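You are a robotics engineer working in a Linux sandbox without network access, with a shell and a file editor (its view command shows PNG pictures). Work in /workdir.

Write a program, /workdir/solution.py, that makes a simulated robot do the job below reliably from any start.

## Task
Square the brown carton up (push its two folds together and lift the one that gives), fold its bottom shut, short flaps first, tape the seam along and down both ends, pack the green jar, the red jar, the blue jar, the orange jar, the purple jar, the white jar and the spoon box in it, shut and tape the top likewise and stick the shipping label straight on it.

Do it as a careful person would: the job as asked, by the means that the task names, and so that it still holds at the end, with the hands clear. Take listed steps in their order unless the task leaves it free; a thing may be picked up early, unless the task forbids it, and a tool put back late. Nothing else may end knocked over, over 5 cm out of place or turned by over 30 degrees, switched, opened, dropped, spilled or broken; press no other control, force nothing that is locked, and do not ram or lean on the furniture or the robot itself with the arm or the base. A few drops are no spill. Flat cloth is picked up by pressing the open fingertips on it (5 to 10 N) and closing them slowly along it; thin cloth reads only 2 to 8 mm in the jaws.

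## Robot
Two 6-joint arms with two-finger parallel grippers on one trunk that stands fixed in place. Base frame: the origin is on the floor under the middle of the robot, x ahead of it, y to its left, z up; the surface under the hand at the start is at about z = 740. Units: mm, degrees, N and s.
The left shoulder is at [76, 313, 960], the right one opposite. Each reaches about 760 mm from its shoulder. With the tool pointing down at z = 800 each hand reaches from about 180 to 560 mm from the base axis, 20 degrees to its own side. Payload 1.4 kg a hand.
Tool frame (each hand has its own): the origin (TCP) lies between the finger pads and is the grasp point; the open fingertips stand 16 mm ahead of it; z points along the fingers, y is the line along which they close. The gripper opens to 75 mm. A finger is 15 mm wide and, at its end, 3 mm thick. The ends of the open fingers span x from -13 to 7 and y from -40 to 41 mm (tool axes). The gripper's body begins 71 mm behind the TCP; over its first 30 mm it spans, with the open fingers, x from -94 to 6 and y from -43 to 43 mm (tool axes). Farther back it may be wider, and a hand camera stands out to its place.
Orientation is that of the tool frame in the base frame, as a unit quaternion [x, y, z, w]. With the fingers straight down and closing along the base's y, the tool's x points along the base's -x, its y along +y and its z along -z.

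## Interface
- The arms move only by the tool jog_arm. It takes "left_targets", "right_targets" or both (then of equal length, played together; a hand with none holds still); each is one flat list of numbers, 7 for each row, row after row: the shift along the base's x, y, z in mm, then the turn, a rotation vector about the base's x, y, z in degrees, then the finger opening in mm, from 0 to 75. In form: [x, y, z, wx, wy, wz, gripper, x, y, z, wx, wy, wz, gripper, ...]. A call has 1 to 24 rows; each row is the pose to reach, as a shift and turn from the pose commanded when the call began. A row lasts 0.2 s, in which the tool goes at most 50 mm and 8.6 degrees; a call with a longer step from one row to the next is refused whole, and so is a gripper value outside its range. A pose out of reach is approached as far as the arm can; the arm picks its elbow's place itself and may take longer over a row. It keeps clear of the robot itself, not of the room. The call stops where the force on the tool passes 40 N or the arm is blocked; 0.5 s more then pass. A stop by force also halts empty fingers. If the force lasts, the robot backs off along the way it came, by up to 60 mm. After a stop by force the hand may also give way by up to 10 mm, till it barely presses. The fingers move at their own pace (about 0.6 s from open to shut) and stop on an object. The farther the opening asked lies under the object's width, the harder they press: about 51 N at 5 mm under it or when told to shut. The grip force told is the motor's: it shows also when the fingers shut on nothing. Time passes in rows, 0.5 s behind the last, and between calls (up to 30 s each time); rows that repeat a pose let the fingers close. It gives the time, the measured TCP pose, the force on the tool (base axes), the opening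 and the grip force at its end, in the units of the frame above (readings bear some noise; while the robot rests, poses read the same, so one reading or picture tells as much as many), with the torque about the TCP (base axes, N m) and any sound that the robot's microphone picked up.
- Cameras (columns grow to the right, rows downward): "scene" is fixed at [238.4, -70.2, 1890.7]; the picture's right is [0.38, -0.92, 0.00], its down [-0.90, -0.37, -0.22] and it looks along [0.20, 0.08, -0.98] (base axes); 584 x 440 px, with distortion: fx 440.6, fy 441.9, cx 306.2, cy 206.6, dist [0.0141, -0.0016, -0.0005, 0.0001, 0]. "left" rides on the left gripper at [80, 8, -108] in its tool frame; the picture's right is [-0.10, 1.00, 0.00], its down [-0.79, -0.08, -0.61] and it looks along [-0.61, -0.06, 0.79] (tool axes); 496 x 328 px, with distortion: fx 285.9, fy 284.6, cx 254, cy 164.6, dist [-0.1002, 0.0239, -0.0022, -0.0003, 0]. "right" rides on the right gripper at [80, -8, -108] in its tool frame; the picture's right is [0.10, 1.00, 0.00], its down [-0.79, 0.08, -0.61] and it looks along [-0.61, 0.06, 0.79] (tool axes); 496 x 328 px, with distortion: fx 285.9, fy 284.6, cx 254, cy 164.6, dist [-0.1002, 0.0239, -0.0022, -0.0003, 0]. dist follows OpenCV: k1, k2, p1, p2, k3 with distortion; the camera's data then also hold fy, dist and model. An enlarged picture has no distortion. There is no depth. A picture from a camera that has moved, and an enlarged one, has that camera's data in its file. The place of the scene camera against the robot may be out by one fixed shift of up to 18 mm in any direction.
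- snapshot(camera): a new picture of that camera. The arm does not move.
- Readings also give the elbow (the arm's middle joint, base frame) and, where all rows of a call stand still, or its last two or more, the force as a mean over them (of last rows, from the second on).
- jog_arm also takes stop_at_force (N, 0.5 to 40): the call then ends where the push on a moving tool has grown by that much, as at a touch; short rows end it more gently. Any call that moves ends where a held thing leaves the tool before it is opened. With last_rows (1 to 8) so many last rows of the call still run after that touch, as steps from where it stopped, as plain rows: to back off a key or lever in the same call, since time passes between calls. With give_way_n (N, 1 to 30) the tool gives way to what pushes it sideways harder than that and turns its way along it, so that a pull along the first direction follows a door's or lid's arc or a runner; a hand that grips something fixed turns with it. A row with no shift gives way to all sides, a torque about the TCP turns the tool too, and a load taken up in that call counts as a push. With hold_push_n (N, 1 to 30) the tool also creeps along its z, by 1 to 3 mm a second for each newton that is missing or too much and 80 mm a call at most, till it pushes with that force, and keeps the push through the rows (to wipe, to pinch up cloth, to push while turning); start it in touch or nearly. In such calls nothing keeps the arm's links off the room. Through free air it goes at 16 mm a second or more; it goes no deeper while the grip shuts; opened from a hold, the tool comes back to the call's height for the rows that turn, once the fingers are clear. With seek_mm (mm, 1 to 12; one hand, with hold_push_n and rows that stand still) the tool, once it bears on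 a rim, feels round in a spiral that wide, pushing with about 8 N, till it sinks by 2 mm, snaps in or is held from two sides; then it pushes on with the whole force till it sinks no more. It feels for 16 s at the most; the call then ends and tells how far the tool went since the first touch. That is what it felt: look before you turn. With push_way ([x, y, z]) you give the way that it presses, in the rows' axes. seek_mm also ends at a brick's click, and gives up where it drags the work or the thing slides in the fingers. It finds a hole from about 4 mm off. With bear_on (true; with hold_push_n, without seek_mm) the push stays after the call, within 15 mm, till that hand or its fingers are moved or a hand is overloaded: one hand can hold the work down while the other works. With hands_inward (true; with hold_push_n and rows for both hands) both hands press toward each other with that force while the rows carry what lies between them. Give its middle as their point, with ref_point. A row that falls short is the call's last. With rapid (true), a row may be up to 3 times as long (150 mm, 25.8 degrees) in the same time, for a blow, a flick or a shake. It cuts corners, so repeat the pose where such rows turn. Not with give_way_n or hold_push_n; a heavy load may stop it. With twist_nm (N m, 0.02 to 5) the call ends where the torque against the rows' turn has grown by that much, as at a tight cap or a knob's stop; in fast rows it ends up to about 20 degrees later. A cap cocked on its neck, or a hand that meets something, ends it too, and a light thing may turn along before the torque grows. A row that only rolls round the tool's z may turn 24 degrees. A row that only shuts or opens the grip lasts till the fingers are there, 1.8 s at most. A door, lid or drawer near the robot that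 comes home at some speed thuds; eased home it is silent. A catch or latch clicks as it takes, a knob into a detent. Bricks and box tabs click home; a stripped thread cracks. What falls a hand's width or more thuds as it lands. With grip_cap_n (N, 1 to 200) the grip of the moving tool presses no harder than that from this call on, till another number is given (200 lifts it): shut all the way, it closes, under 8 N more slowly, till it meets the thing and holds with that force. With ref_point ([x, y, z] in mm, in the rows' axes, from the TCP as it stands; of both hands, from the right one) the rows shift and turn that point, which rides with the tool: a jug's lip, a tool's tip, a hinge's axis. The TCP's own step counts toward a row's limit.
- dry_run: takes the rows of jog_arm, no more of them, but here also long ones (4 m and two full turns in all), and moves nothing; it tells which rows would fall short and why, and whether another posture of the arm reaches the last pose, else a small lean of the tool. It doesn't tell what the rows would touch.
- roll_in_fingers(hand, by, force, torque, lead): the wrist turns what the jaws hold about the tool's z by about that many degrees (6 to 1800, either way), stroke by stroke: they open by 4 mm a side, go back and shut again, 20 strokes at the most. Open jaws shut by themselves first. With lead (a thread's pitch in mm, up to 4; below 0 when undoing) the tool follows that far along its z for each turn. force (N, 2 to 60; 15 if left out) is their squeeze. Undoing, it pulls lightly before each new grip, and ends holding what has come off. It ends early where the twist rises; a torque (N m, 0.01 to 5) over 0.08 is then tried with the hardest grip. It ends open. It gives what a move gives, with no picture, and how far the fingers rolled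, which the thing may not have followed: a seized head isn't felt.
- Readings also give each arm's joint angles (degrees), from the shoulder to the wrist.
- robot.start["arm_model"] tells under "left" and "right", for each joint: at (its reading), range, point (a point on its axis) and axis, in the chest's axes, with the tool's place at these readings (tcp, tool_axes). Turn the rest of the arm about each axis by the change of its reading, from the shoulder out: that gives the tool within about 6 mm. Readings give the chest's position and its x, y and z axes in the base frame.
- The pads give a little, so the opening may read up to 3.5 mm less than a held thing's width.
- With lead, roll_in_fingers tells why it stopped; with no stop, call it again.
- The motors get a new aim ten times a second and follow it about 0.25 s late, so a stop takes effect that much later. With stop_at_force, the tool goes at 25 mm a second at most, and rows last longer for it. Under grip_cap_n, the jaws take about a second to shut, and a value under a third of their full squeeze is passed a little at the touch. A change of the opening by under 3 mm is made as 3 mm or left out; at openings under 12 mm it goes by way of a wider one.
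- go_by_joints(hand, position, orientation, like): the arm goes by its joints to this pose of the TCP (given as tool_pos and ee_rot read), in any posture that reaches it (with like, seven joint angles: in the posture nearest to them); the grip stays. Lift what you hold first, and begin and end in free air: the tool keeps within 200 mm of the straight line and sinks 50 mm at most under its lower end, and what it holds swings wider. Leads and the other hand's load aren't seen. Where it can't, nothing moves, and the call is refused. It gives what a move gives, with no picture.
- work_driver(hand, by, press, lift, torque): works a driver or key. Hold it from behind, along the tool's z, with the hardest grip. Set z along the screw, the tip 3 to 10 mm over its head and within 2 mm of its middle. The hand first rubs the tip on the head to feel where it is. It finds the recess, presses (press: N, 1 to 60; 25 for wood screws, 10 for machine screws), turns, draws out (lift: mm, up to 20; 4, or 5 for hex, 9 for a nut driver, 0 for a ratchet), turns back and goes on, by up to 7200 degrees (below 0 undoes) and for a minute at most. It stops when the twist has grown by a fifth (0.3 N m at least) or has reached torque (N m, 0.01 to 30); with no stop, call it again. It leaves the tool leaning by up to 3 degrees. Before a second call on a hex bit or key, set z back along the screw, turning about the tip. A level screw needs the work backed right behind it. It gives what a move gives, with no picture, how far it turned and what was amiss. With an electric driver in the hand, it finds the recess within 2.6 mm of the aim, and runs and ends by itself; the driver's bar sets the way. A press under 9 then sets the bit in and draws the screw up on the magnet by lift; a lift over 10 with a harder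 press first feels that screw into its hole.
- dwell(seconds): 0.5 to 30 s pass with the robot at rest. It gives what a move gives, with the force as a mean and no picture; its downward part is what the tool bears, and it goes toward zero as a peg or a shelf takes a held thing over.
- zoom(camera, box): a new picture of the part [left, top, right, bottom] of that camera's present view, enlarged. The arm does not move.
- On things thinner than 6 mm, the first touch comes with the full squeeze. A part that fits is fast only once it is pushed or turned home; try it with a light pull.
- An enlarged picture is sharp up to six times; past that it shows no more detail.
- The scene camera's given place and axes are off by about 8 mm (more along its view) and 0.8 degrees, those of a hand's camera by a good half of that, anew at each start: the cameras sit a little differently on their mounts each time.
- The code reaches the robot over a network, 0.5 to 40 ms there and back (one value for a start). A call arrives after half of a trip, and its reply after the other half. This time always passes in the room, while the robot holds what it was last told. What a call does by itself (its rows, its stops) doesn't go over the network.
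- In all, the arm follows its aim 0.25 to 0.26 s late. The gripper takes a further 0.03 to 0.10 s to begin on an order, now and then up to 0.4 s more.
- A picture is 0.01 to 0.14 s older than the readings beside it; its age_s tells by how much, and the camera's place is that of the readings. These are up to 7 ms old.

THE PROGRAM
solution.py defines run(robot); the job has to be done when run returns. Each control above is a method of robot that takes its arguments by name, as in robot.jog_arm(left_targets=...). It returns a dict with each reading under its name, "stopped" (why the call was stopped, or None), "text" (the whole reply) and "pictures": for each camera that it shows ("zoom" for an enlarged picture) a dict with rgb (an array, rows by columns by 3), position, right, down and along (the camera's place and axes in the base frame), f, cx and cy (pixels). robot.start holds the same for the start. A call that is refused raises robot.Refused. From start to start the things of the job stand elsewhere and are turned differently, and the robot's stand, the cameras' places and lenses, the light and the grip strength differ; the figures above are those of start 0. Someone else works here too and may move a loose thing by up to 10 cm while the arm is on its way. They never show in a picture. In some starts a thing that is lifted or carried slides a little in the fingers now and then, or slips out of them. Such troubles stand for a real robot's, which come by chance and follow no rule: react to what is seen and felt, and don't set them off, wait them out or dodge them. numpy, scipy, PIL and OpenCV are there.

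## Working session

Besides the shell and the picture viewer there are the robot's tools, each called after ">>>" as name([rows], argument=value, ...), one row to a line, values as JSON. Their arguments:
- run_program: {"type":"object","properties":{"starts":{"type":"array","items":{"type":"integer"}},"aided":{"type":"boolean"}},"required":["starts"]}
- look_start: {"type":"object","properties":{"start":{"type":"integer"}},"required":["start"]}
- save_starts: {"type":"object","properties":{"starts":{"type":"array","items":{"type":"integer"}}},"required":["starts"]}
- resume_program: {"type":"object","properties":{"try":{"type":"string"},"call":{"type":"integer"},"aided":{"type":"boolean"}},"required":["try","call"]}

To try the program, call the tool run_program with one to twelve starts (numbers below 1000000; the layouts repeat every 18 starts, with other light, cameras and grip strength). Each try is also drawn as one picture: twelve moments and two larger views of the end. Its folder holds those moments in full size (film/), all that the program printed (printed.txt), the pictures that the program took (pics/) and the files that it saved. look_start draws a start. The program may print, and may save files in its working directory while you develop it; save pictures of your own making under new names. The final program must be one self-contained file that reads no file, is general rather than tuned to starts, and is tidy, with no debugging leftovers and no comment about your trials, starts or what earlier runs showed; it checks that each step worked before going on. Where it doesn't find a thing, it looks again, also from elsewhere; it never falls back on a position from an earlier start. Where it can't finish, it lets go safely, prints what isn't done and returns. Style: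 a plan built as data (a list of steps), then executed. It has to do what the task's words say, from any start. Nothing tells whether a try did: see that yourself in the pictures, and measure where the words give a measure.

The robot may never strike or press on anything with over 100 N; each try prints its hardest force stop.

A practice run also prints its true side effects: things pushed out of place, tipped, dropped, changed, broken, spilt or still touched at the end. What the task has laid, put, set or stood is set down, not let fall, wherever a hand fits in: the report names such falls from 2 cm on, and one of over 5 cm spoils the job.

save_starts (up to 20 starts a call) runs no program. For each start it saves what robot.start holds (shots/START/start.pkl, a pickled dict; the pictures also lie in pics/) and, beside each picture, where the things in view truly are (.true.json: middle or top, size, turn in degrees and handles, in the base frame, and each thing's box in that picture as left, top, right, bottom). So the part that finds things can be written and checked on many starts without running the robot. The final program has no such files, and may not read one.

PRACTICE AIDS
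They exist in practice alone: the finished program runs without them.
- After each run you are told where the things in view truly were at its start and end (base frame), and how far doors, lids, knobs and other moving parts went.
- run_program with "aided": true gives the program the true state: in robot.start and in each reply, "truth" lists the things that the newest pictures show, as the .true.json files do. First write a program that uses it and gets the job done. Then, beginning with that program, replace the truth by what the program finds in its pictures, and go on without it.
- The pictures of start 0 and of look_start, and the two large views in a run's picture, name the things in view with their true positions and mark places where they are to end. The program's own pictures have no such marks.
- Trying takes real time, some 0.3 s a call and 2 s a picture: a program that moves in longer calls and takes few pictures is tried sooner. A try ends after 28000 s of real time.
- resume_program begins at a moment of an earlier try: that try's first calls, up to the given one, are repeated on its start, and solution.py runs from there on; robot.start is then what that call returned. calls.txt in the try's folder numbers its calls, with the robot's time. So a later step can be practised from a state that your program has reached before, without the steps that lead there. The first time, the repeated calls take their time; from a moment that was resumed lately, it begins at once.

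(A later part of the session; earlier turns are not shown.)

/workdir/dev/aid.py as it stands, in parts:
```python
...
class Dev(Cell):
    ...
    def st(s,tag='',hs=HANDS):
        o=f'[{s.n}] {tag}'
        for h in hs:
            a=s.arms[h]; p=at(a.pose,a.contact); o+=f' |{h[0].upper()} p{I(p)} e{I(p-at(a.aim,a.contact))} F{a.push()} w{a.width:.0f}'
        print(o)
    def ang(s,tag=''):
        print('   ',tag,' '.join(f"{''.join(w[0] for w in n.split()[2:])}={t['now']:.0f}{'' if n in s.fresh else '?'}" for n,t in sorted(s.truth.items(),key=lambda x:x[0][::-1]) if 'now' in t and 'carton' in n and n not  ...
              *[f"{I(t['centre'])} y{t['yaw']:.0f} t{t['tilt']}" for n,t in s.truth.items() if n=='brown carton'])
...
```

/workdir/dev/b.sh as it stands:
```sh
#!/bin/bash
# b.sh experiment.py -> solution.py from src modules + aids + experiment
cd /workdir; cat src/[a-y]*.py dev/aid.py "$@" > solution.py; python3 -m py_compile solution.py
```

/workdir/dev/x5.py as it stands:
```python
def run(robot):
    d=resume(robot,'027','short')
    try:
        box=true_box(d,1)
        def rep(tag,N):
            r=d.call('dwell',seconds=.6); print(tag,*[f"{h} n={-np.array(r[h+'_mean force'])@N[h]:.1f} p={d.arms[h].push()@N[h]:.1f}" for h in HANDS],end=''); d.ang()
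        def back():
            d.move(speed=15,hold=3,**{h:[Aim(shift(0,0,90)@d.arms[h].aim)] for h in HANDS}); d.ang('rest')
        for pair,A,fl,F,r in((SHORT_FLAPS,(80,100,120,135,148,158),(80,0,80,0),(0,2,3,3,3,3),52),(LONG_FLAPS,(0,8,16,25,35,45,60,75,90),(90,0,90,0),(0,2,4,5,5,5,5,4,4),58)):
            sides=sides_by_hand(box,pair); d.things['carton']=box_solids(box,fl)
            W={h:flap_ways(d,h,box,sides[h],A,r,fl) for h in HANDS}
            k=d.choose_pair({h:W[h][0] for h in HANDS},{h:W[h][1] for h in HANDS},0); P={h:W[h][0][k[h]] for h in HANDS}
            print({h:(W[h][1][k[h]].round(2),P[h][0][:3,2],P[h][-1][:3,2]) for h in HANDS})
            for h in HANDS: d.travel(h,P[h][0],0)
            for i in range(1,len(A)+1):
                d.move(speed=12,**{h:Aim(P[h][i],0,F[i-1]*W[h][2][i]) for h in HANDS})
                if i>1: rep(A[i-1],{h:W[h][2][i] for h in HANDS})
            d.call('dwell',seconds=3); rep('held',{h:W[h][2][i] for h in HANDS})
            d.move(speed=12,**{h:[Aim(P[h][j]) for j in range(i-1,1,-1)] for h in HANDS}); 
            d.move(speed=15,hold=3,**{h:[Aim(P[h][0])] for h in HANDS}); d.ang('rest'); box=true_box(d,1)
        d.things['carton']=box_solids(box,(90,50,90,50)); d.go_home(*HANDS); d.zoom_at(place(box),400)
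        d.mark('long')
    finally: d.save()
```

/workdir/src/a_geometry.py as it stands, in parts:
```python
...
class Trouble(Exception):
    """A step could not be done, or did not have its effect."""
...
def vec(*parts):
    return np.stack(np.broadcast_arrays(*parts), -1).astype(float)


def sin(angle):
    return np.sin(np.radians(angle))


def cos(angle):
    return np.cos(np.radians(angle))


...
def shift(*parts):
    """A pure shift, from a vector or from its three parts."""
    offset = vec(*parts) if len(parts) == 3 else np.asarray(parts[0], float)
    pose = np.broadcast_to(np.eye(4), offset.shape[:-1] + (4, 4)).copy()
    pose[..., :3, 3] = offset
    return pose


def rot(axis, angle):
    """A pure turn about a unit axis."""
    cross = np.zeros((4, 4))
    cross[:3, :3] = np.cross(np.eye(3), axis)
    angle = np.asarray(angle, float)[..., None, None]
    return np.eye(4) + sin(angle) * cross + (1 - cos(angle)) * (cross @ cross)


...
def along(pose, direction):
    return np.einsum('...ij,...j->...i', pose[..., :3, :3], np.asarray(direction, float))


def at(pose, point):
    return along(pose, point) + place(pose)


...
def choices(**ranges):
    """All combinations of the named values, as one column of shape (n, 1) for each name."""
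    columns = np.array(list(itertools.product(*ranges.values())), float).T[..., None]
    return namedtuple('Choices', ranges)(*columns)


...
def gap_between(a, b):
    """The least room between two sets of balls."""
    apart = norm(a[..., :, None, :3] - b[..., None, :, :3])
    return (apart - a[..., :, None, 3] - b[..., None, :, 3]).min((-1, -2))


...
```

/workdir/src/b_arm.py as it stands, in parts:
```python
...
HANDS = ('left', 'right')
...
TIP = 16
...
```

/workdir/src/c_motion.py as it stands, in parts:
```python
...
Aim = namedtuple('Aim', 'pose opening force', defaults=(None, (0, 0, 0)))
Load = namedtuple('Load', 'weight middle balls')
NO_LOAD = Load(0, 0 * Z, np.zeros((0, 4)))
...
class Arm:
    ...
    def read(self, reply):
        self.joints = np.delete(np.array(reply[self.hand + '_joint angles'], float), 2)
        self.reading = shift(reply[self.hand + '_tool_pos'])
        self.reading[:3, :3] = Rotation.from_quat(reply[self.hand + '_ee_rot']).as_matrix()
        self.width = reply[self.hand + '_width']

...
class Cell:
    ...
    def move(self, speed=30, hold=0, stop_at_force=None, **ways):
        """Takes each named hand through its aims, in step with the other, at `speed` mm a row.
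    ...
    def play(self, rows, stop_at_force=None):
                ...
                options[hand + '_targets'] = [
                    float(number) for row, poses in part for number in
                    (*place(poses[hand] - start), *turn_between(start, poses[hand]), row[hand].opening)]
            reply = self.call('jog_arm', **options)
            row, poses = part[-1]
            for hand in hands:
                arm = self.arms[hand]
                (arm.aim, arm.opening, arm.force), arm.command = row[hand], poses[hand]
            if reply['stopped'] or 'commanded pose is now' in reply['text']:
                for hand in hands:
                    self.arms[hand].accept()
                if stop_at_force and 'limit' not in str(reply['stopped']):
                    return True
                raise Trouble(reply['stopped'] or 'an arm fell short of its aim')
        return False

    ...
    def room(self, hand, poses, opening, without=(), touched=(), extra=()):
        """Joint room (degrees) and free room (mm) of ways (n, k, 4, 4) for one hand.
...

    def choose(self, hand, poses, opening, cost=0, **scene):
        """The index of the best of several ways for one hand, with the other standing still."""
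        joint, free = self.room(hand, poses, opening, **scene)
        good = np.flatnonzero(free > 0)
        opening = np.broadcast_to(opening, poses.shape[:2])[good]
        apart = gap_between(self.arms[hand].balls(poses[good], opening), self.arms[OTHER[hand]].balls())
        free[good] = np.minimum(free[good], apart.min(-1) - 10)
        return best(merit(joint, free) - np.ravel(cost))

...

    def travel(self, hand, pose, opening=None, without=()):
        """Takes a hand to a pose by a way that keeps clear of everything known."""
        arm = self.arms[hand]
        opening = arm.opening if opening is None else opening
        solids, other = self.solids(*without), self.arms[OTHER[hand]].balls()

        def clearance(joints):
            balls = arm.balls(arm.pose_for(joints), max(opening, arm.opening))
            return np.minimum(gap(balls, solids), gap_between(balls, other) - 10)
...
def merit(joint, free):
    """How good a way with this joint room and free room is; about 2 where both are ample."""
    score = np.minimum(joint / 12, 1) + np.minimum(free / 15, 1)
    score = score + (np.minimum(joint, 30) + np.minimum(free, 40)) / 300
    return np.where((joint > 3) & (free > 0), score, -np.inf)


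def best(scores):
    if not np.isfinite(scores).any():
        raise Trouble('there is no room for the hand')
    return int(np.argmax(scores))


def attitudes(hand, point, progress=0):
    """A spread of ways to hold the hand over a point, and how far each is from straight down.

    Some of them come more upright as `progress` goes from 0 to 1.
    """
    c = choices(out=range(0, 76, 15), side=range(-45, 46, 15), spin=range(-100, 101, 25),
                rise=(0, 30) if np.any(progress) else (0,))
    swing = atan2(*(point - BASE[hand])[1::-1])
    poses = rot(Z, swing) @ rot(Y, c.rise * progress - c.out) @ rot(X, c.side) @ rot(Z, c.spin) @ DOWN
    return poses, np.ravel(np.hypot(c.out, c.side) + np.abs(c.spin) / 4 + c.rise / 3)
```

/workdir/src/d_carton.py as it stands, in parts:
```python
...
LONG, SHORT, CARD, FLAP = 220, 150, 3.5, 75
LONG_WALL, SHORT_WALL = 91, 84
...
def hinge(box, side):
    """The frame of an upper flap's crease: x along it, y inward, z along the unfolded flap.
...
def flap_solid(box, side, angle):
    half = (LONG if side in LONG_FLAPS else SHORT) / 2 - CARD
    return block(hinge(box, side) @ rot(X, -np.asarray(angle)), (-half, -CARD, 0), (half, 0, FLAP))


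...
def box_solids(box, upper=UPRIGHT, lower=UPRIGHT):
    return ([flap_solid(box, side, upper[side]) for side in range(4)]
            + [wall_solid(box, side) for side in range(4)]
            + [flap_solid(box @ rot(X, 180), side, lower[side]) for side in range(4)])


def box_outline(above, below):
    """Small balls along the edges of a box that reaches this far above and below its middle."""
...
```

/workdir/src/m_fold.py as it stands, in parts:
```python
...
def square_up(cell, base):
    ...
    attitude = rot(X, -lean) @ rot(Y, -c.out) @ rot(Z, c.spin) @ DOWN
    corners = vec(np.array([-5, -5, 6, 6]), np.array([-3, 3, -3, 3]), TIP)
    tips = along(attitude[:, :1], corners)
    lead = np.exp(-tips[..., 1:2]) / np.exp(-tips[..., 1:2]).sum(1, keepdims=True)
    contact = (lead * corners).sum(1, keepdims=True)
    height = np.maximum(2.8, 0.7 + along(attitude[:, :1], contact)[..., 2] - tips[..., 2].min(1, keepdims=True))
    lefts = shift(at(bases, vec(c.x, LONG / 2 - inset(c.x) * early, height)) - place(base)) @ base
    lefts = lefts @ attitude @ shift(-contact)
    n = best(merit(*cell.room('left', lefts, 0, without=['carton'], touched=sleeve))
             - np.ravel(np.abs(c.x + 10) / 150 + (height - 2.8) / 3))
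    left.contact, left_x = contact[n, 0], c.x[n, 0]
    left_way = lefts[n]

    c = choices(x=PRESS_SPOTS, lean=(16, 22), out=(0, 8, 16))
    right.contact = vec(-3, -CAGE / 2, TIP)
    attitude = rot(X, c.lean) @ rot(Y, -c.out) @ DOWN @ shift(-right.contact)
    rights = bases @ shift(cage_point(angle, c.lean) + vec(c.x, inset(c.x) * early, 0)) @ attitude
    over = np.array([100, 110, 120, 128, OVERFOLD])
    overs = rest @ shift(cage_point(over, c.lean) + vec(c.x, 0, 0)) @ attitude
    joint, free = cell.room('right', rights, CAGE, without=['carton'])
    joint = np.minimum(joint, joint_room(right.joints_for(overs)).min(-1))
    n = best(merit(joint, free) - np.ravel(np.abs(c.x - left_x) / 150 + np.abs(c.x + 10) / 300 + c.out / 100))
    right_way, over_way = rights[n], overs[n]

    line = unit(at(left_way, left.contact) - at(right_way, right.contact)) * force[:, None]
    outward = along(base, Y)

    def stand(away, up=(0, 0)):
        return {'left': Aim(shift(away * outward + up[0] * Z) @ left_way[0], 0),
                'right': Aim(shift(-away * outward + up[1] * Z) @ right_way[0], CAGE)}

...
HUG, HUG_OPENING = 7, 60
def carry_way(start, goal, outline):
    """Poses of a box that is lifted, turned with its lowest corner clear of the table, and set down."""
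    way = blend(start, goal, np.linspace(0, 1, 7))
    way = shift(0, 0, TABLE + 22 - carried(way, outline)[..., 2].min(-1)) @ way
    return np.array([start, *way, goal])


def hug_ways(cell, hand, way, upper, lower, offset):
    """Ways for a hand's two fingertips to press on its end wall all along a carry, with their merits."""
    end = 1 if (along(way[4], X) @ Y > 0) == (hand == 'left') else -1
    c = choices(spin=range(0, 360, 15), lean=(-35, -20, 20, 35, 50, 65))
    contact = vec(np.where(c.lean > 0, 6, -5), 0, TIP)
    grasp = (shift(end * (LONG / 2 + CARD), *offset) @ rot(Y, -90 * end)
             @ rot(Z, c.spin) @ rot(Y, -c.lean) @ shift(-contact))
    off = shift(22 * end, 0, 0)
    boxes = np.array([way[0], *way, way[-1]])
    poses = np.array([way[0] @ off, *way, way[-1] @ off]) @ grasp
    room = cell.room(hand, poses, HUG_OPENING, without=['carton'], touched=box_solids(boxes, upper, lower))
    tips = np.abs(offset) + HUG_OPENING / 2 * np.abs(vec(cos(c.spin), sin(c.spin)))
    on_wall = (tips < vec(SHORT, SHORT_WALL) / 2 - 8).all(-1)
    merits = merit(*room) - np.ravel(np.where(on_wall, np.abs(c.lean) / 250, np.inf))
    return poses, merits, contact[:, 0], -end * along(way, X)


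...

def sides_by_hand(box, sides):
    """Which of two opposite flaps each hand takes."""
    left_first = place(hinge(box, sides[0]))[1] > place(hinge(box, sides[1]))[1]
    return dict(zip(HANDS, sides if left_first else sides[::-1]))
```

```bash
cd /workdir; python3 - <<'E'
s=open('src/c_motion.py').read()
a=s.index("    def choose(self"); b=s.index("    def travel(")
s=s[:a]+'''    def options(self, hand, poses, opening, cost=0, **scene):
        """The feasible ones of several ways (n, k, 4, 4) for one hand, the best first."""
        merits = merit(*self.room(hand, poses, opening, **scene)) - np.ravel(cost)
        opening = np.broadcast_to(opening, poses.shape[:2])
        return [Option(merits[n], n, poses[n], opening[n])
                for n in np.argsort(-merits)[:40] if np.isfinite(merits[n])]

    def pair(self, left=None, right=None):
        """The best options for two hands that keep apart, and their merit; a hand with none stands still."""
        options = {hand: given if given is not None else
                   [Option(2, 0, self.arms[hand].aim[None], self.arms[hand].opening)]
                   for hand, given in zip(HANDS, (left, right))}
        balls = {hand: [self.arms[hand].balls(option.way, option.opening) for option in options[hand]]
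                 for hand in HANDS}
        sums = sorted(((a.merit + b.merit, i, j) for i, a in enumerate(options['left'])
                       for j, b in enumerate(options['right'])), reverse=True)
        top, picks = -np.inf, None
        for total, i, j in sums[:600]:
            if total <= top:
                break
            apart = gap_between(balls['left'][i], balls['right'][j]).min()
            if apart > 6 and (score := total - max(0, 1 - apart / 25)) > top:
                top, picks = score, {'left': options['left'][i], 'right': options['right'][j]}
        return top, picks

    def choose(self, hand, poses, opening, cost=0, **scene):
        """The best of several ways for one hand, with the other standing still."""
        return best([self.pair(**{hand: self.options(hand, poses, opening, cost, **scene)})])[hand]

'''+s[b:]
a=s.index("def best(scores)"); b=s.index("def attitudes(")
s=s[:a]+'''def best(scored):
    """The plan with the highest merit among (merit, plan) pairs."""
    top, plan = max(scored, key=lambda entry: entry[0], default=(-np.inf, None))
    if not np.isfinite(top):
        raise Trouble('there is no room for the hands')
    return plan


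'''+s[b:]
s=s.replace("Load = namedtuple(","Option = namedtuple('Option', 'merit number way opening')\nLoad = namedtuple(")
s=s.replace("""            if reply['stopped'] or 'commanded pose is now' in reply['text']:""","""            if reply['stopped'] or 'commanded pose is now' in reply['text']:""")
open('src/c_motion.py','w').write(s)

s=open('src/m_fold.py').read()
s=s.replace("""    n = best(merit(*cell.room('left', lefts, 0, without=['carton'], touched=sleeve))
             - np.ravel(np.abs(c.x + 10) / 150 + (height - 2.8) / 3))
""","""    cost = np.abs(c.x + 10) / 150 + (height - 2.8) / 3
    n = best(option[:2] for option in cell.options('left', lefts, 0, cost, without=['carton'], touched=sleeve))
""")
s=s.replace("""    n = best(merit(joint, free) - np.ravel(np.abs(c.x - left_x) / 150 + np.abs(c.x + 10) / 300 + c.out / 100))
""","""    cost = np.abs(c.x - left_x) / 150 + np.abs(c.x + 10) / 300 + c.out / 100
    n = best(zip(merit(joint, free) - cost.ravel(), itertools.count()))
""")
a=s.index("def hug_ways"); b=s.index("def sides_by_hand")
s=s[:a]+'''def hug_end(hand, way):
    """Which end wall of the box is this hand's: +1 or -1 along its x."""
    return 1 if (along(way[len(way) // 2], X) @ Y > 0) == (hand == 'left') else -1


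def hug_options(cell, hand, way, upper, lower, offset):
    """Ways for a hand's two fingertips to press on its end wall all along a carry."""
    end = hug_end(hand, way)
    c = choices(spin=range(0, 360, 15), lean=(-35, -20, 20, 35, 50, 65))
    grasp = (shift(end * (LONG / 2 + CARD + 6 * np.abs(sin(c.lean))), *offset) @ rot(Y, -90 * end)
             @ rot(Z, c.spin) @ rot(Y, -c.lean) @ shift(-1, 0, -TIP))
    off = shift(20 * end, 0, 0)
    boxes = np.array([way[0], *way, way[-1]])
    poses = np.array([way[0] @ off, *way, way[-1] @ off]) @ grasp
    tips = np.abs(offset) + HUG_OPENING / 2 * np.abs(vec(cos(c.spin), sin(c.spin)))
    cost = np.where((tips < vec(SHORT, SHORT_WALL) / 2 - 8).all(-1), np.abs(c.lean) / 250, np.inf)
    return cell.options(hand, poses, HUG_OPENING, cost, without=['carton'],
                        touched=box_solids(boxes, upper, lower))


def plan_carry(cell, start, goal, upper, lower):
    """The merit of a carry, and the box's way with the best pair of grips."""
    reach = [LONG_WALL / 2 + max(CARD, FLAP * cos(flaps[1])) for flaps in (upper, lower)]
    way = carry_way(start, goal, box_outline(*reach))
    upward = np.clip(start[2, 1:3] + goal[2, 1:3], -1, 1) * vec(32, 16)
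    plans = []
    for share in (0, 1):
        score, grips = cell.pair(*(hug_options(cell, hand, way, upper, lower, share * upward) for hand in HANDS))
        plans.append((score - share / 4, (way, grips)))
    return max(plans, key=lambda plan: plan[0])


def carry(cell, start, goal, upper, lower):
    """Takes the box between the fingertips of both hands from one pose on the table to another."""
    way, grips = best([plan_carry(cell, start, goal, upper, lower)])
    for hand in HANDS:
        cell.travel(hand, grips[hand].way[0], HUG_OPENING)
    aims = {hand: [Aim(pose, HUG_OPENING, -HUG * hug_end(hand, way) * along(box, X))
                   for pose, box in zip(grips[hand].way[1:], way)] for hand in HANDS}
    cell.move(speed=12, **{hand: [Aim(aims[hand][0].pose), aims[hand][0]] for hand in HANDS})
    cell.move(speed=18, hold=1, **{hand: aims[hand][1:] for hand in HANDS})
    cell.st('carried'); cell.ang()
    cell.move(speed=15, **{hand: [Aim(pose) for pose in grips[hand].way[-2:]] for hand in HANDS})
    cell.things['carton'] = box_solids(goal, upper, lower)


def flap_options(cell, hand, box, side, angles, radius, flaps, offset=0, face=1):
    """Ways for closed fingertips to push one flap through these angles.

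    They push on its outer face (`face` 1) or its inner one (-1); each way begins off the flap.
    """
    angles = np.array([angles[0], *angles], float)
    off = 3.5 + 16 * (np.arange(len(angles)) == 0)
    points = at(hinge(box, side) @ rot(X, -angles), vec(offset, -CARD / 2 - face * (off + CARD / 2), radius))
    turns, strain = attitudes(hand, points.mean(0), np.clip((angles - 30) / 90, 0, 1))
    others = box_solids(box, flaps)[:8]
    others[side] = flap_solid(box, side, angles)
    return cell.options(hand, shift(points) @ turns @ shift(0, 0, 2 - TIP), 0, strain / 300,
                        without=['carton'], touched=others)


def plan_flaps(cell, box, sides, angles, radius, flaps, face=1):
    """Ways for both hands to push two opposite flaps at once, in line with each other."""
    plans = []
    for offset in (0, -40, 40):
        score, ways = cell.pair(*(flap_options(cell, hand, box, sides[hand], angles, radius, flaps,
                                               offset if sides[hand] < 2 else -offset, face) for hand in HANDS))
        plans.append((score - abs(offset) / 150, ways))
    return best(plans)


'''+s[b:]
open('src/m_fold.py','w').write(s)
s=open('dev/x5.py').read()
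a=s.index("            W={h"); b=s.index("            for h in HANDS: d.travel")
s=s[:a]+"""            t0=time.time(); O=plan_flaps(d,box,sides,A,r,fl); P={h:O[h].way for h in HANDS}; W={h:(0,0,along(hinge(box,sides[h])@rot(X,-np.array((0,)+A)),Y)) for h in HANDS}
            print({h:(O[h].merit.round(2),P[h][0][:3,2],P[h][-1][:3,2]) for h in HANDS},time.time()-t0)
"""+s[b:]
open('dev/x5.py','w').write(s)
E
dev/b.sh dev/x5.py; python3 dev/fake.py 6 2>&1 | cut -c1-250 | grep -v '^[0-9]'
```

```text
Traceback (most recent call last):
  File "/workdir/dev/fake.py", line 27, in <module>
    S.run(Fake(int(sys.argv[1]) if len(sys.argv)>1 else 6))
    ~~~~~^^^^^^^^^^^^^^^^^^^^^^^^^^^^^^^^^^^^^^^^^^^^^^^^^^
  File "/workdir/solution.py", line 924, in run
    t0=time.time(); O=plan_flaps(d,box,sides,A,r,fl); P={h:O[h].way for h in HANDS}; W={h:(0,0,along(hinge(box,sides[h])@rot(X,-np.array((0,)+A)),Y)) for h in HANDS}
                      ~~~~~~~~~~^^^^^^^^^^^^^^^^^^^^
  File "/workdir/solution.py", line 836, in plan_flaps
    return best(plans)
  File "/workdir/solution.py", line 578, in best
    raise Trouble('there is no room for the hands')
solution.Trouble: there is no room for the hands
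```

```bash
cd /workdir; ls; ls src dev; wc -l src/*.py dev/aid.py dev/fake.py
```

```text
__pycache__
dev
pics
runs
shots
solution.py
src
start0
dev:
aid.py
b.sh
ba.py
ba2.py
build.sh
cal.py
e1.py
e2.py
e3.py
e4.py
e5.py
e6.py
e7.py
f1.py
f2.py
f3.py
f4.py
fake.py
fit1.py
fit2.py
last.sh
lay.py
lib.py
mont.py
rl.py
t1.py
t10.py
t11.py
t2.py
t3.py
t4.py
t5.py
t6.py
t7.py
t8.py
t9.py
vis.py
x1.py
x2.py
x3.py
x4.py
x5.py

src:
a_geometry.py
b_arm.py
c_motion.py
d_carton.py
m_fold.py
  172 src/a_geometry.py
  117 src/b_arm.py
  304 src/c_motion.py
   61 src/d_carton.py
  190 src/m_fold.py
   69 dev/aid.py
   27 dev/fake.py
  940 total
```

```bash
cd /workdir; cat src/a_geometry.py src/b_arm.py
```

```text
"""Square, fold, tape, pack and label a shipping carton with two soft-jointed arms.

Lengths are in mm, angles in degrees, forces in N. A pose is a 4 x 4 matrix in the base frame;
most functions also take whole arrays of poses, so that many ways of doing a step can be
compared at once.
"""
import itertools
from collections import namedtuple

import cv2
import numpy as np
from scipy import ndimage, sparse
from scipy.optimize import least_squares
from scipy.spatial.transform import Rotation


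class Trouble(Exception):
    """A step could not be done, or did not have its effect."""


# ---------------------------------------------------------------------------------------------
# Geometry
# ---------------------------------------------------------------------------------------------

X, Y, Z = np.eye(3)
DOWN = np.diag([-1.0, 1.0, -1.0, 1.0])
TABLE = 740.0


def vec(*parts):
    return np.stack(np.broadcast_arrays(*parts), -1).astype(float)


def sin(angle):
    return np.sin(np.radians(angle))


def cos(angle):
    return np.cos(np.radians(angle))


def atan2(y, x):
    return np.degrees(np.arctan2(y, x))


def wrap(angle, period=360):
    return (angle + period / 2) % period - period / 2


def norm(v):
    return np.linalg.norm(v, axis=-1)


def unit(v):
    return np.asarray(v, float) / norm(v)[..., None]


def shift(*parts):
    """A pure shift, from a vector or from its three parts."""
    offset = vec(*parts) if len(parts) == 3 else np.asarray(parts[0], float)
    pose = np.broadcast_to(np.eye(4), offset.shape[:-1] + (4, 4)).copy()
    pose[..., :3, 3] = offset
    return pose


def rot(axis, angle):
    """A pure turn about a unit axis."""
    cross = np.zeros((4, 4))
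    cross[:3, :3] = np.cross(np.eye(3), axis)
    angle = np.asarray(angle, float)[..., None, None]
    return np.eye(4) + sin(angle) * cross + (1 - cos(angle)) * (cross @ cross)


def twist(numbers):
    """The pose given by a shift and a rotation vector."""
    numbers = np.asarray(numbers, float)
    pose = shift(numbers[..., :3])
    pose[..., :3, :3] = Rotation.from_rotvec(numbers[..., 3:6], degrees=True).as_matrix()
    return pose


def turn_between(a, b):
    """The rotation vector, in base axes, that takes pose a to pose b."""
    turn = b[..., :3, :3] @ np.swapaxes(a[..., :3, :3], -1, -2)
    return Rotation.from_matrix(turn).as_rotvec(degrees=True)


def blend(a, b, share):
    """The poses at these shares of the straight way from a to b."""
    share = np.asarray(share, float)[..., None]
    pose = twist(np.concatenate([share * np.zeros(3), share * turn_between(a, b)], -1)) @ a
    pose[..., :3, 3] = place(a) + share * (place(b) - place(a))
    return pose


def inv(pose):
    back = np.zeros_like(pose)
    back[..., :3, :3] = np.swapaxes(pose[..., :3, :3], -1, -2)
    back[..., :3, 3] = -np.einsum('...ij,...j->...i', back[..., :3, :3], place(pose))
    back[..., 3, 3] = 1
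    return back


def place(pose):
    return pose[..., :3, 3]


def heading(pose):
    return atan2(pose[..., 1, 0], pose[..., 0, 0])


def along(pose, direction):
    return np.einsum('...ij,...j->...i', pose[..., :3, :3], np.asarray(direction, float))


def at(pose, point):
    return along(pose, point) + place(pose)


def on_table(x, y, yaw=0):
    return shift(x, y, TABLE) @ rot(Z, yaw)


def choices(**ranges):
    """All combinations of the named values, as one column of shape (n, 1) for each name."""
    columns = np.array(list(itertools.product(*ranges.values())), float).T[..., None]
    return namedtuple('Choices', ranges)(*columns)


Solid = namedtuple('Solid', 'pose half rounding', defaults=(0,))


def block(pose, low, high):
    """The solid between two corners given in this frame."""
    low, high = np.asarray(low, float), np.asarray(high, float)
    return Solid(pose @ shift((low + high) / 2), np.abs(high - low) / 2)


def drum(pose, radius, height):
    """An upright cylinder standing on the origin of this frame."""
    return Solid(pose @ shift(0, 0, height / 2), vec(radius, radius, height / 2), radius)


def distance(solid, points):
    """Signed distances of points (..., n, 3) from a solid."""
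    local = (points - place(solid.pose)[..., None, :]) @ solid.pose[..., :3, :3]
    x, y, z = np.moveaxis(np.abs(local) - solid.half + solid.rounding * (X + Y), -1, 0)
    side = np.hypot(np.maximum(x, 0), np.maximum(y, 0)) + np.minimum(np.maximum(x, y), 0)
    side -= solid.rounding
    return np.hypot(np.maximum(side, 0), np.maximum(z, 0)) + np.minimum(np.maximum(side, z), 0)


def gap(balls, solids):
    """The least room between balls (..., n, 4: centre and radius) and the solids."""
    least = np.full(balls.shape[:-2], 999.0)
    for solid in solids:
        least = np.minimum(least, (distance(solid, balls[..., :3]) - balls[..., 3]).min(-1))
    return least


def gap_between(a, b):
    """The least room between two sets of balls."""
    apart = norm(a[..., :, None, :3] - b[..., None, :, :3])
    return (apart - a[..., :, None, 3] - b[..., None, :, 3]).min((-1, -2))


def carried(pose, balls):
    """Balls given in a frame, in the base frame."""
    centres = balls[..., :3] @ np.swapaxes(pose[..., :3, :3], -1, -2) + place(pose)[..., None, :]
    return np.concatenate([centres, np.broadcast_to(balls[..., 3:], centres.shape[:-1] + (1,))], -1)


# ---------------------------------------------------------------------------------------------
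# The arms: kinematics and shape
# ---------------------------------------------------------------------------------------------

HANDS = ('left', 'right')
OTHER = {'left': 'right', 'right': 'left'}
SIDE = {'left': -1, 'right': 1}
BASE = {hand: vec(60, -300 * side, 960) for hand, side in SIDE.items()}
JOINT_LOW = vec(-148, -88, 2, -88, 2, -118)
JOINT_HIGH = vec(173, 118, 175, 88, 178, 118)
STIFFNESS = vec(300, 330, 250, 12, 12, 10) * 1000
UPPER_ARM, FOREARM, WRIST, WRIST_TO_TCP = 264, vec(-60, 0, 245), 74, vec(44, 0, 166.3)
LINK_WEIGHTS = ((1, 14.4, (0, 0, 132)), (2, 9.6, (-30, 0, 122)), (3, 4.6, (0, 0, 37)),
                (4, 3.9, (0, 0, 20)), (5, 6.9, (5, 0, 80)))
FLEX_PER_NM = vec(0, 0.05, 0.07, 0.3, 0.3, 0)
PLAY = vec(0, 0, 0, 0.1, 0.1, 0.2)
TIP = 16
FINGER_PROFILE = ((1.5, 3, -6), (12, 5.6, -15), (23, 8, -25), (36, 12.5, -36), (48, 17, -47),
                  (60, 21, -66), (71, 24, -93))


def joint_axes(hand):
    side = SIDE[hand]
    return np.array([side * Z, Y, Y, Y, side * X, side * Z])


def link_frames(hand, joints):
    """The frames of the six links, each with its origin on its joint."""
    angles = np.moveaxis(joints - vec(0, 0, 0, 0, 90, 0), -1, 0)
    offsets = (BASE[hand], 20 * X, UPPER_ARM * Z, FOREARM, WRIST * Z, 0 * Z)
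    frames, frame = [], np.eye(4)
    for offset, axis, angle in zip(offsets, joint_axes(hand), angles):
        frame = frame @ shift(offset) @ rot(axis, angle)
        frames.append(frame)
    return frames


def forward(hand, joints):
    return link_frames(hand, joints)[5] @ shift(WRIST_TO_TCP)


def inverse(hand, pose):
    """The joint angles for a pose; the elbow angle is negative where it is too far away."""
    wrist = at(pose, -WRIST_TO_TCP) - BASE[hand]
    swing = atan2(wrist[..., 1], wrist[..., 0])
    local = rot(Z, -swing) @ pose
    lean = np.degrees(np.arcsin(np.clip(-local[..., 1, 2], -1, 1)))
    slope = wrap(atan2(local[..., 0, 2], local[..., 2, 2]) - 120) + 120
    roll = heading(rot(X, -lean) @ rot(Y, -slope) @ local)
    out = np.hypot(wrist[..., 0], wrist[..., 1]) - 20 - WRIST * sin(slope)
    up = wrist[..., 2] - WRIST * cos(slope)
    lower, crank = norm(FOREARM), atan2(-FOREARM[0], FOREARM[2])
    cosine = (out ** 2 + up ** 2 - UPPER_ARM ** 2 - lower ** 2) / (2 * UPPER_ARM * lower)
    bend = np.degrees(np.arccos(np.clip(cosine, -1, 1)))
    shoulder = atan2(out, up) - atan2(lower * sin(bend), UPPER_ARM + lower * cos(bend))
    elbow = np.where(cosine < 1, bend + crank, -100 * cosine)
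    side = SIDE[hand]
    return vec(side * swing, shoulder, elbow, slope - shoulder - elbow, 90 + side * lean, side * roll)


def joint_room(joints):
    """Degrees left before the nearest joint limit; a nearly straight elbow counts as one."""
    room = np.minimum(joints - JOINT_LOW, JOINT_HIGH - joints)
    return np.minimum(room.min(-1), (joints[..., 2] - 22) / 2)


def joint_torques(hand, frames, point, force, link=5):
    """What a force at a point of this link does to each joint, in N mm."""
    torques = [(along(frame, axis) * np.cross(point - place(frame), force)).sum(-1) * (n <= link)
               for n, (frame, axis) in enumerate(zip(frames, joint_axes(hand)))]
    return vec(*torques)


def flex(hand, joints):
    """How far the arm's own weight bends the joints beyond their readings."""
    frames = link_frames(hand, joints)
    torque = sum(joint_torques(hand, frames, at(frames[link], middle), -weight * Z, link)
                 for link, weight, middle in LINK_WEIGHTS) / 1000
    return FLEX_PER_NM * torque + PLAY * np.tanh(torque / 0.1)


def finger_shape():
    """Balls that fill one finger, its inner face at y = 0; the first two are its tip."""
    return np.array([(x, thick / 2, TIP - depth, thick / 2)
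                     for depth, thick, back in FINGER_PROFILE
                     for x in np.linspace(7 - thick / 2, back + thick / 2, 2 + int(depth ** 0.5 / 2.4))])


FINGER = finger_shape()
HAND_BODY = np.array(
    [(x, y, -80, 14) for x in (-81, -56, -31, -6) for y in (-29, 0, 29)]
    + [(x, y, z, 2) for x in (-93, 6) for y in (-41, 41) for z in (-72, -90)]
    + [(-44, 0, z, 29) for z in (-110, -145, -180)] + [(-85, 0, -104, 14)]
    + [(x, 0, -127, 8) for x in (0, 20, 40, 60)] + [(90, 0, -125, 24)], float)
LINK_SHAPES = {1: np.array([(0, 0, z, 42) for z in (90, 180, 264)], float),
               2: np.array([(-60, 0, z, 42) for z in (10, 70, 130, 190, 245)], float),
               3: np.array([(-40, 0, 30, 38), (-65, 0, 74, 40)], float)}


def finger_balls(opening, first=0):
    """Both fingers in the tool frame, from ball number `first` on."""
    one = FINGER[first:] + np.asarray(opening, float)[..., None, None] * vec(0, 0.5, 0, 0)
    return np.concatenate([one, one * vec(1, -1, 1, 1)], -2)


def body_balls(hand, joints):
    """The arm and the hand without its fingers."""
    frames = link_frames(hand, joints)
    parts = [carried(frames[link], shape) for link, shape in LINK_SHAPES.items()]
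    return np.concatenate(parts + [carried(frames[5] @ shift(WRIST_TO_TCP), HAND_BODY)], -2)


def arm_balls(hand, pose, opening):
    fingers = carried(pose, finger_balls(opening))
    return np.concatenate([body_balls(hand, inverse(hand, pose)), fingers], -2)
```

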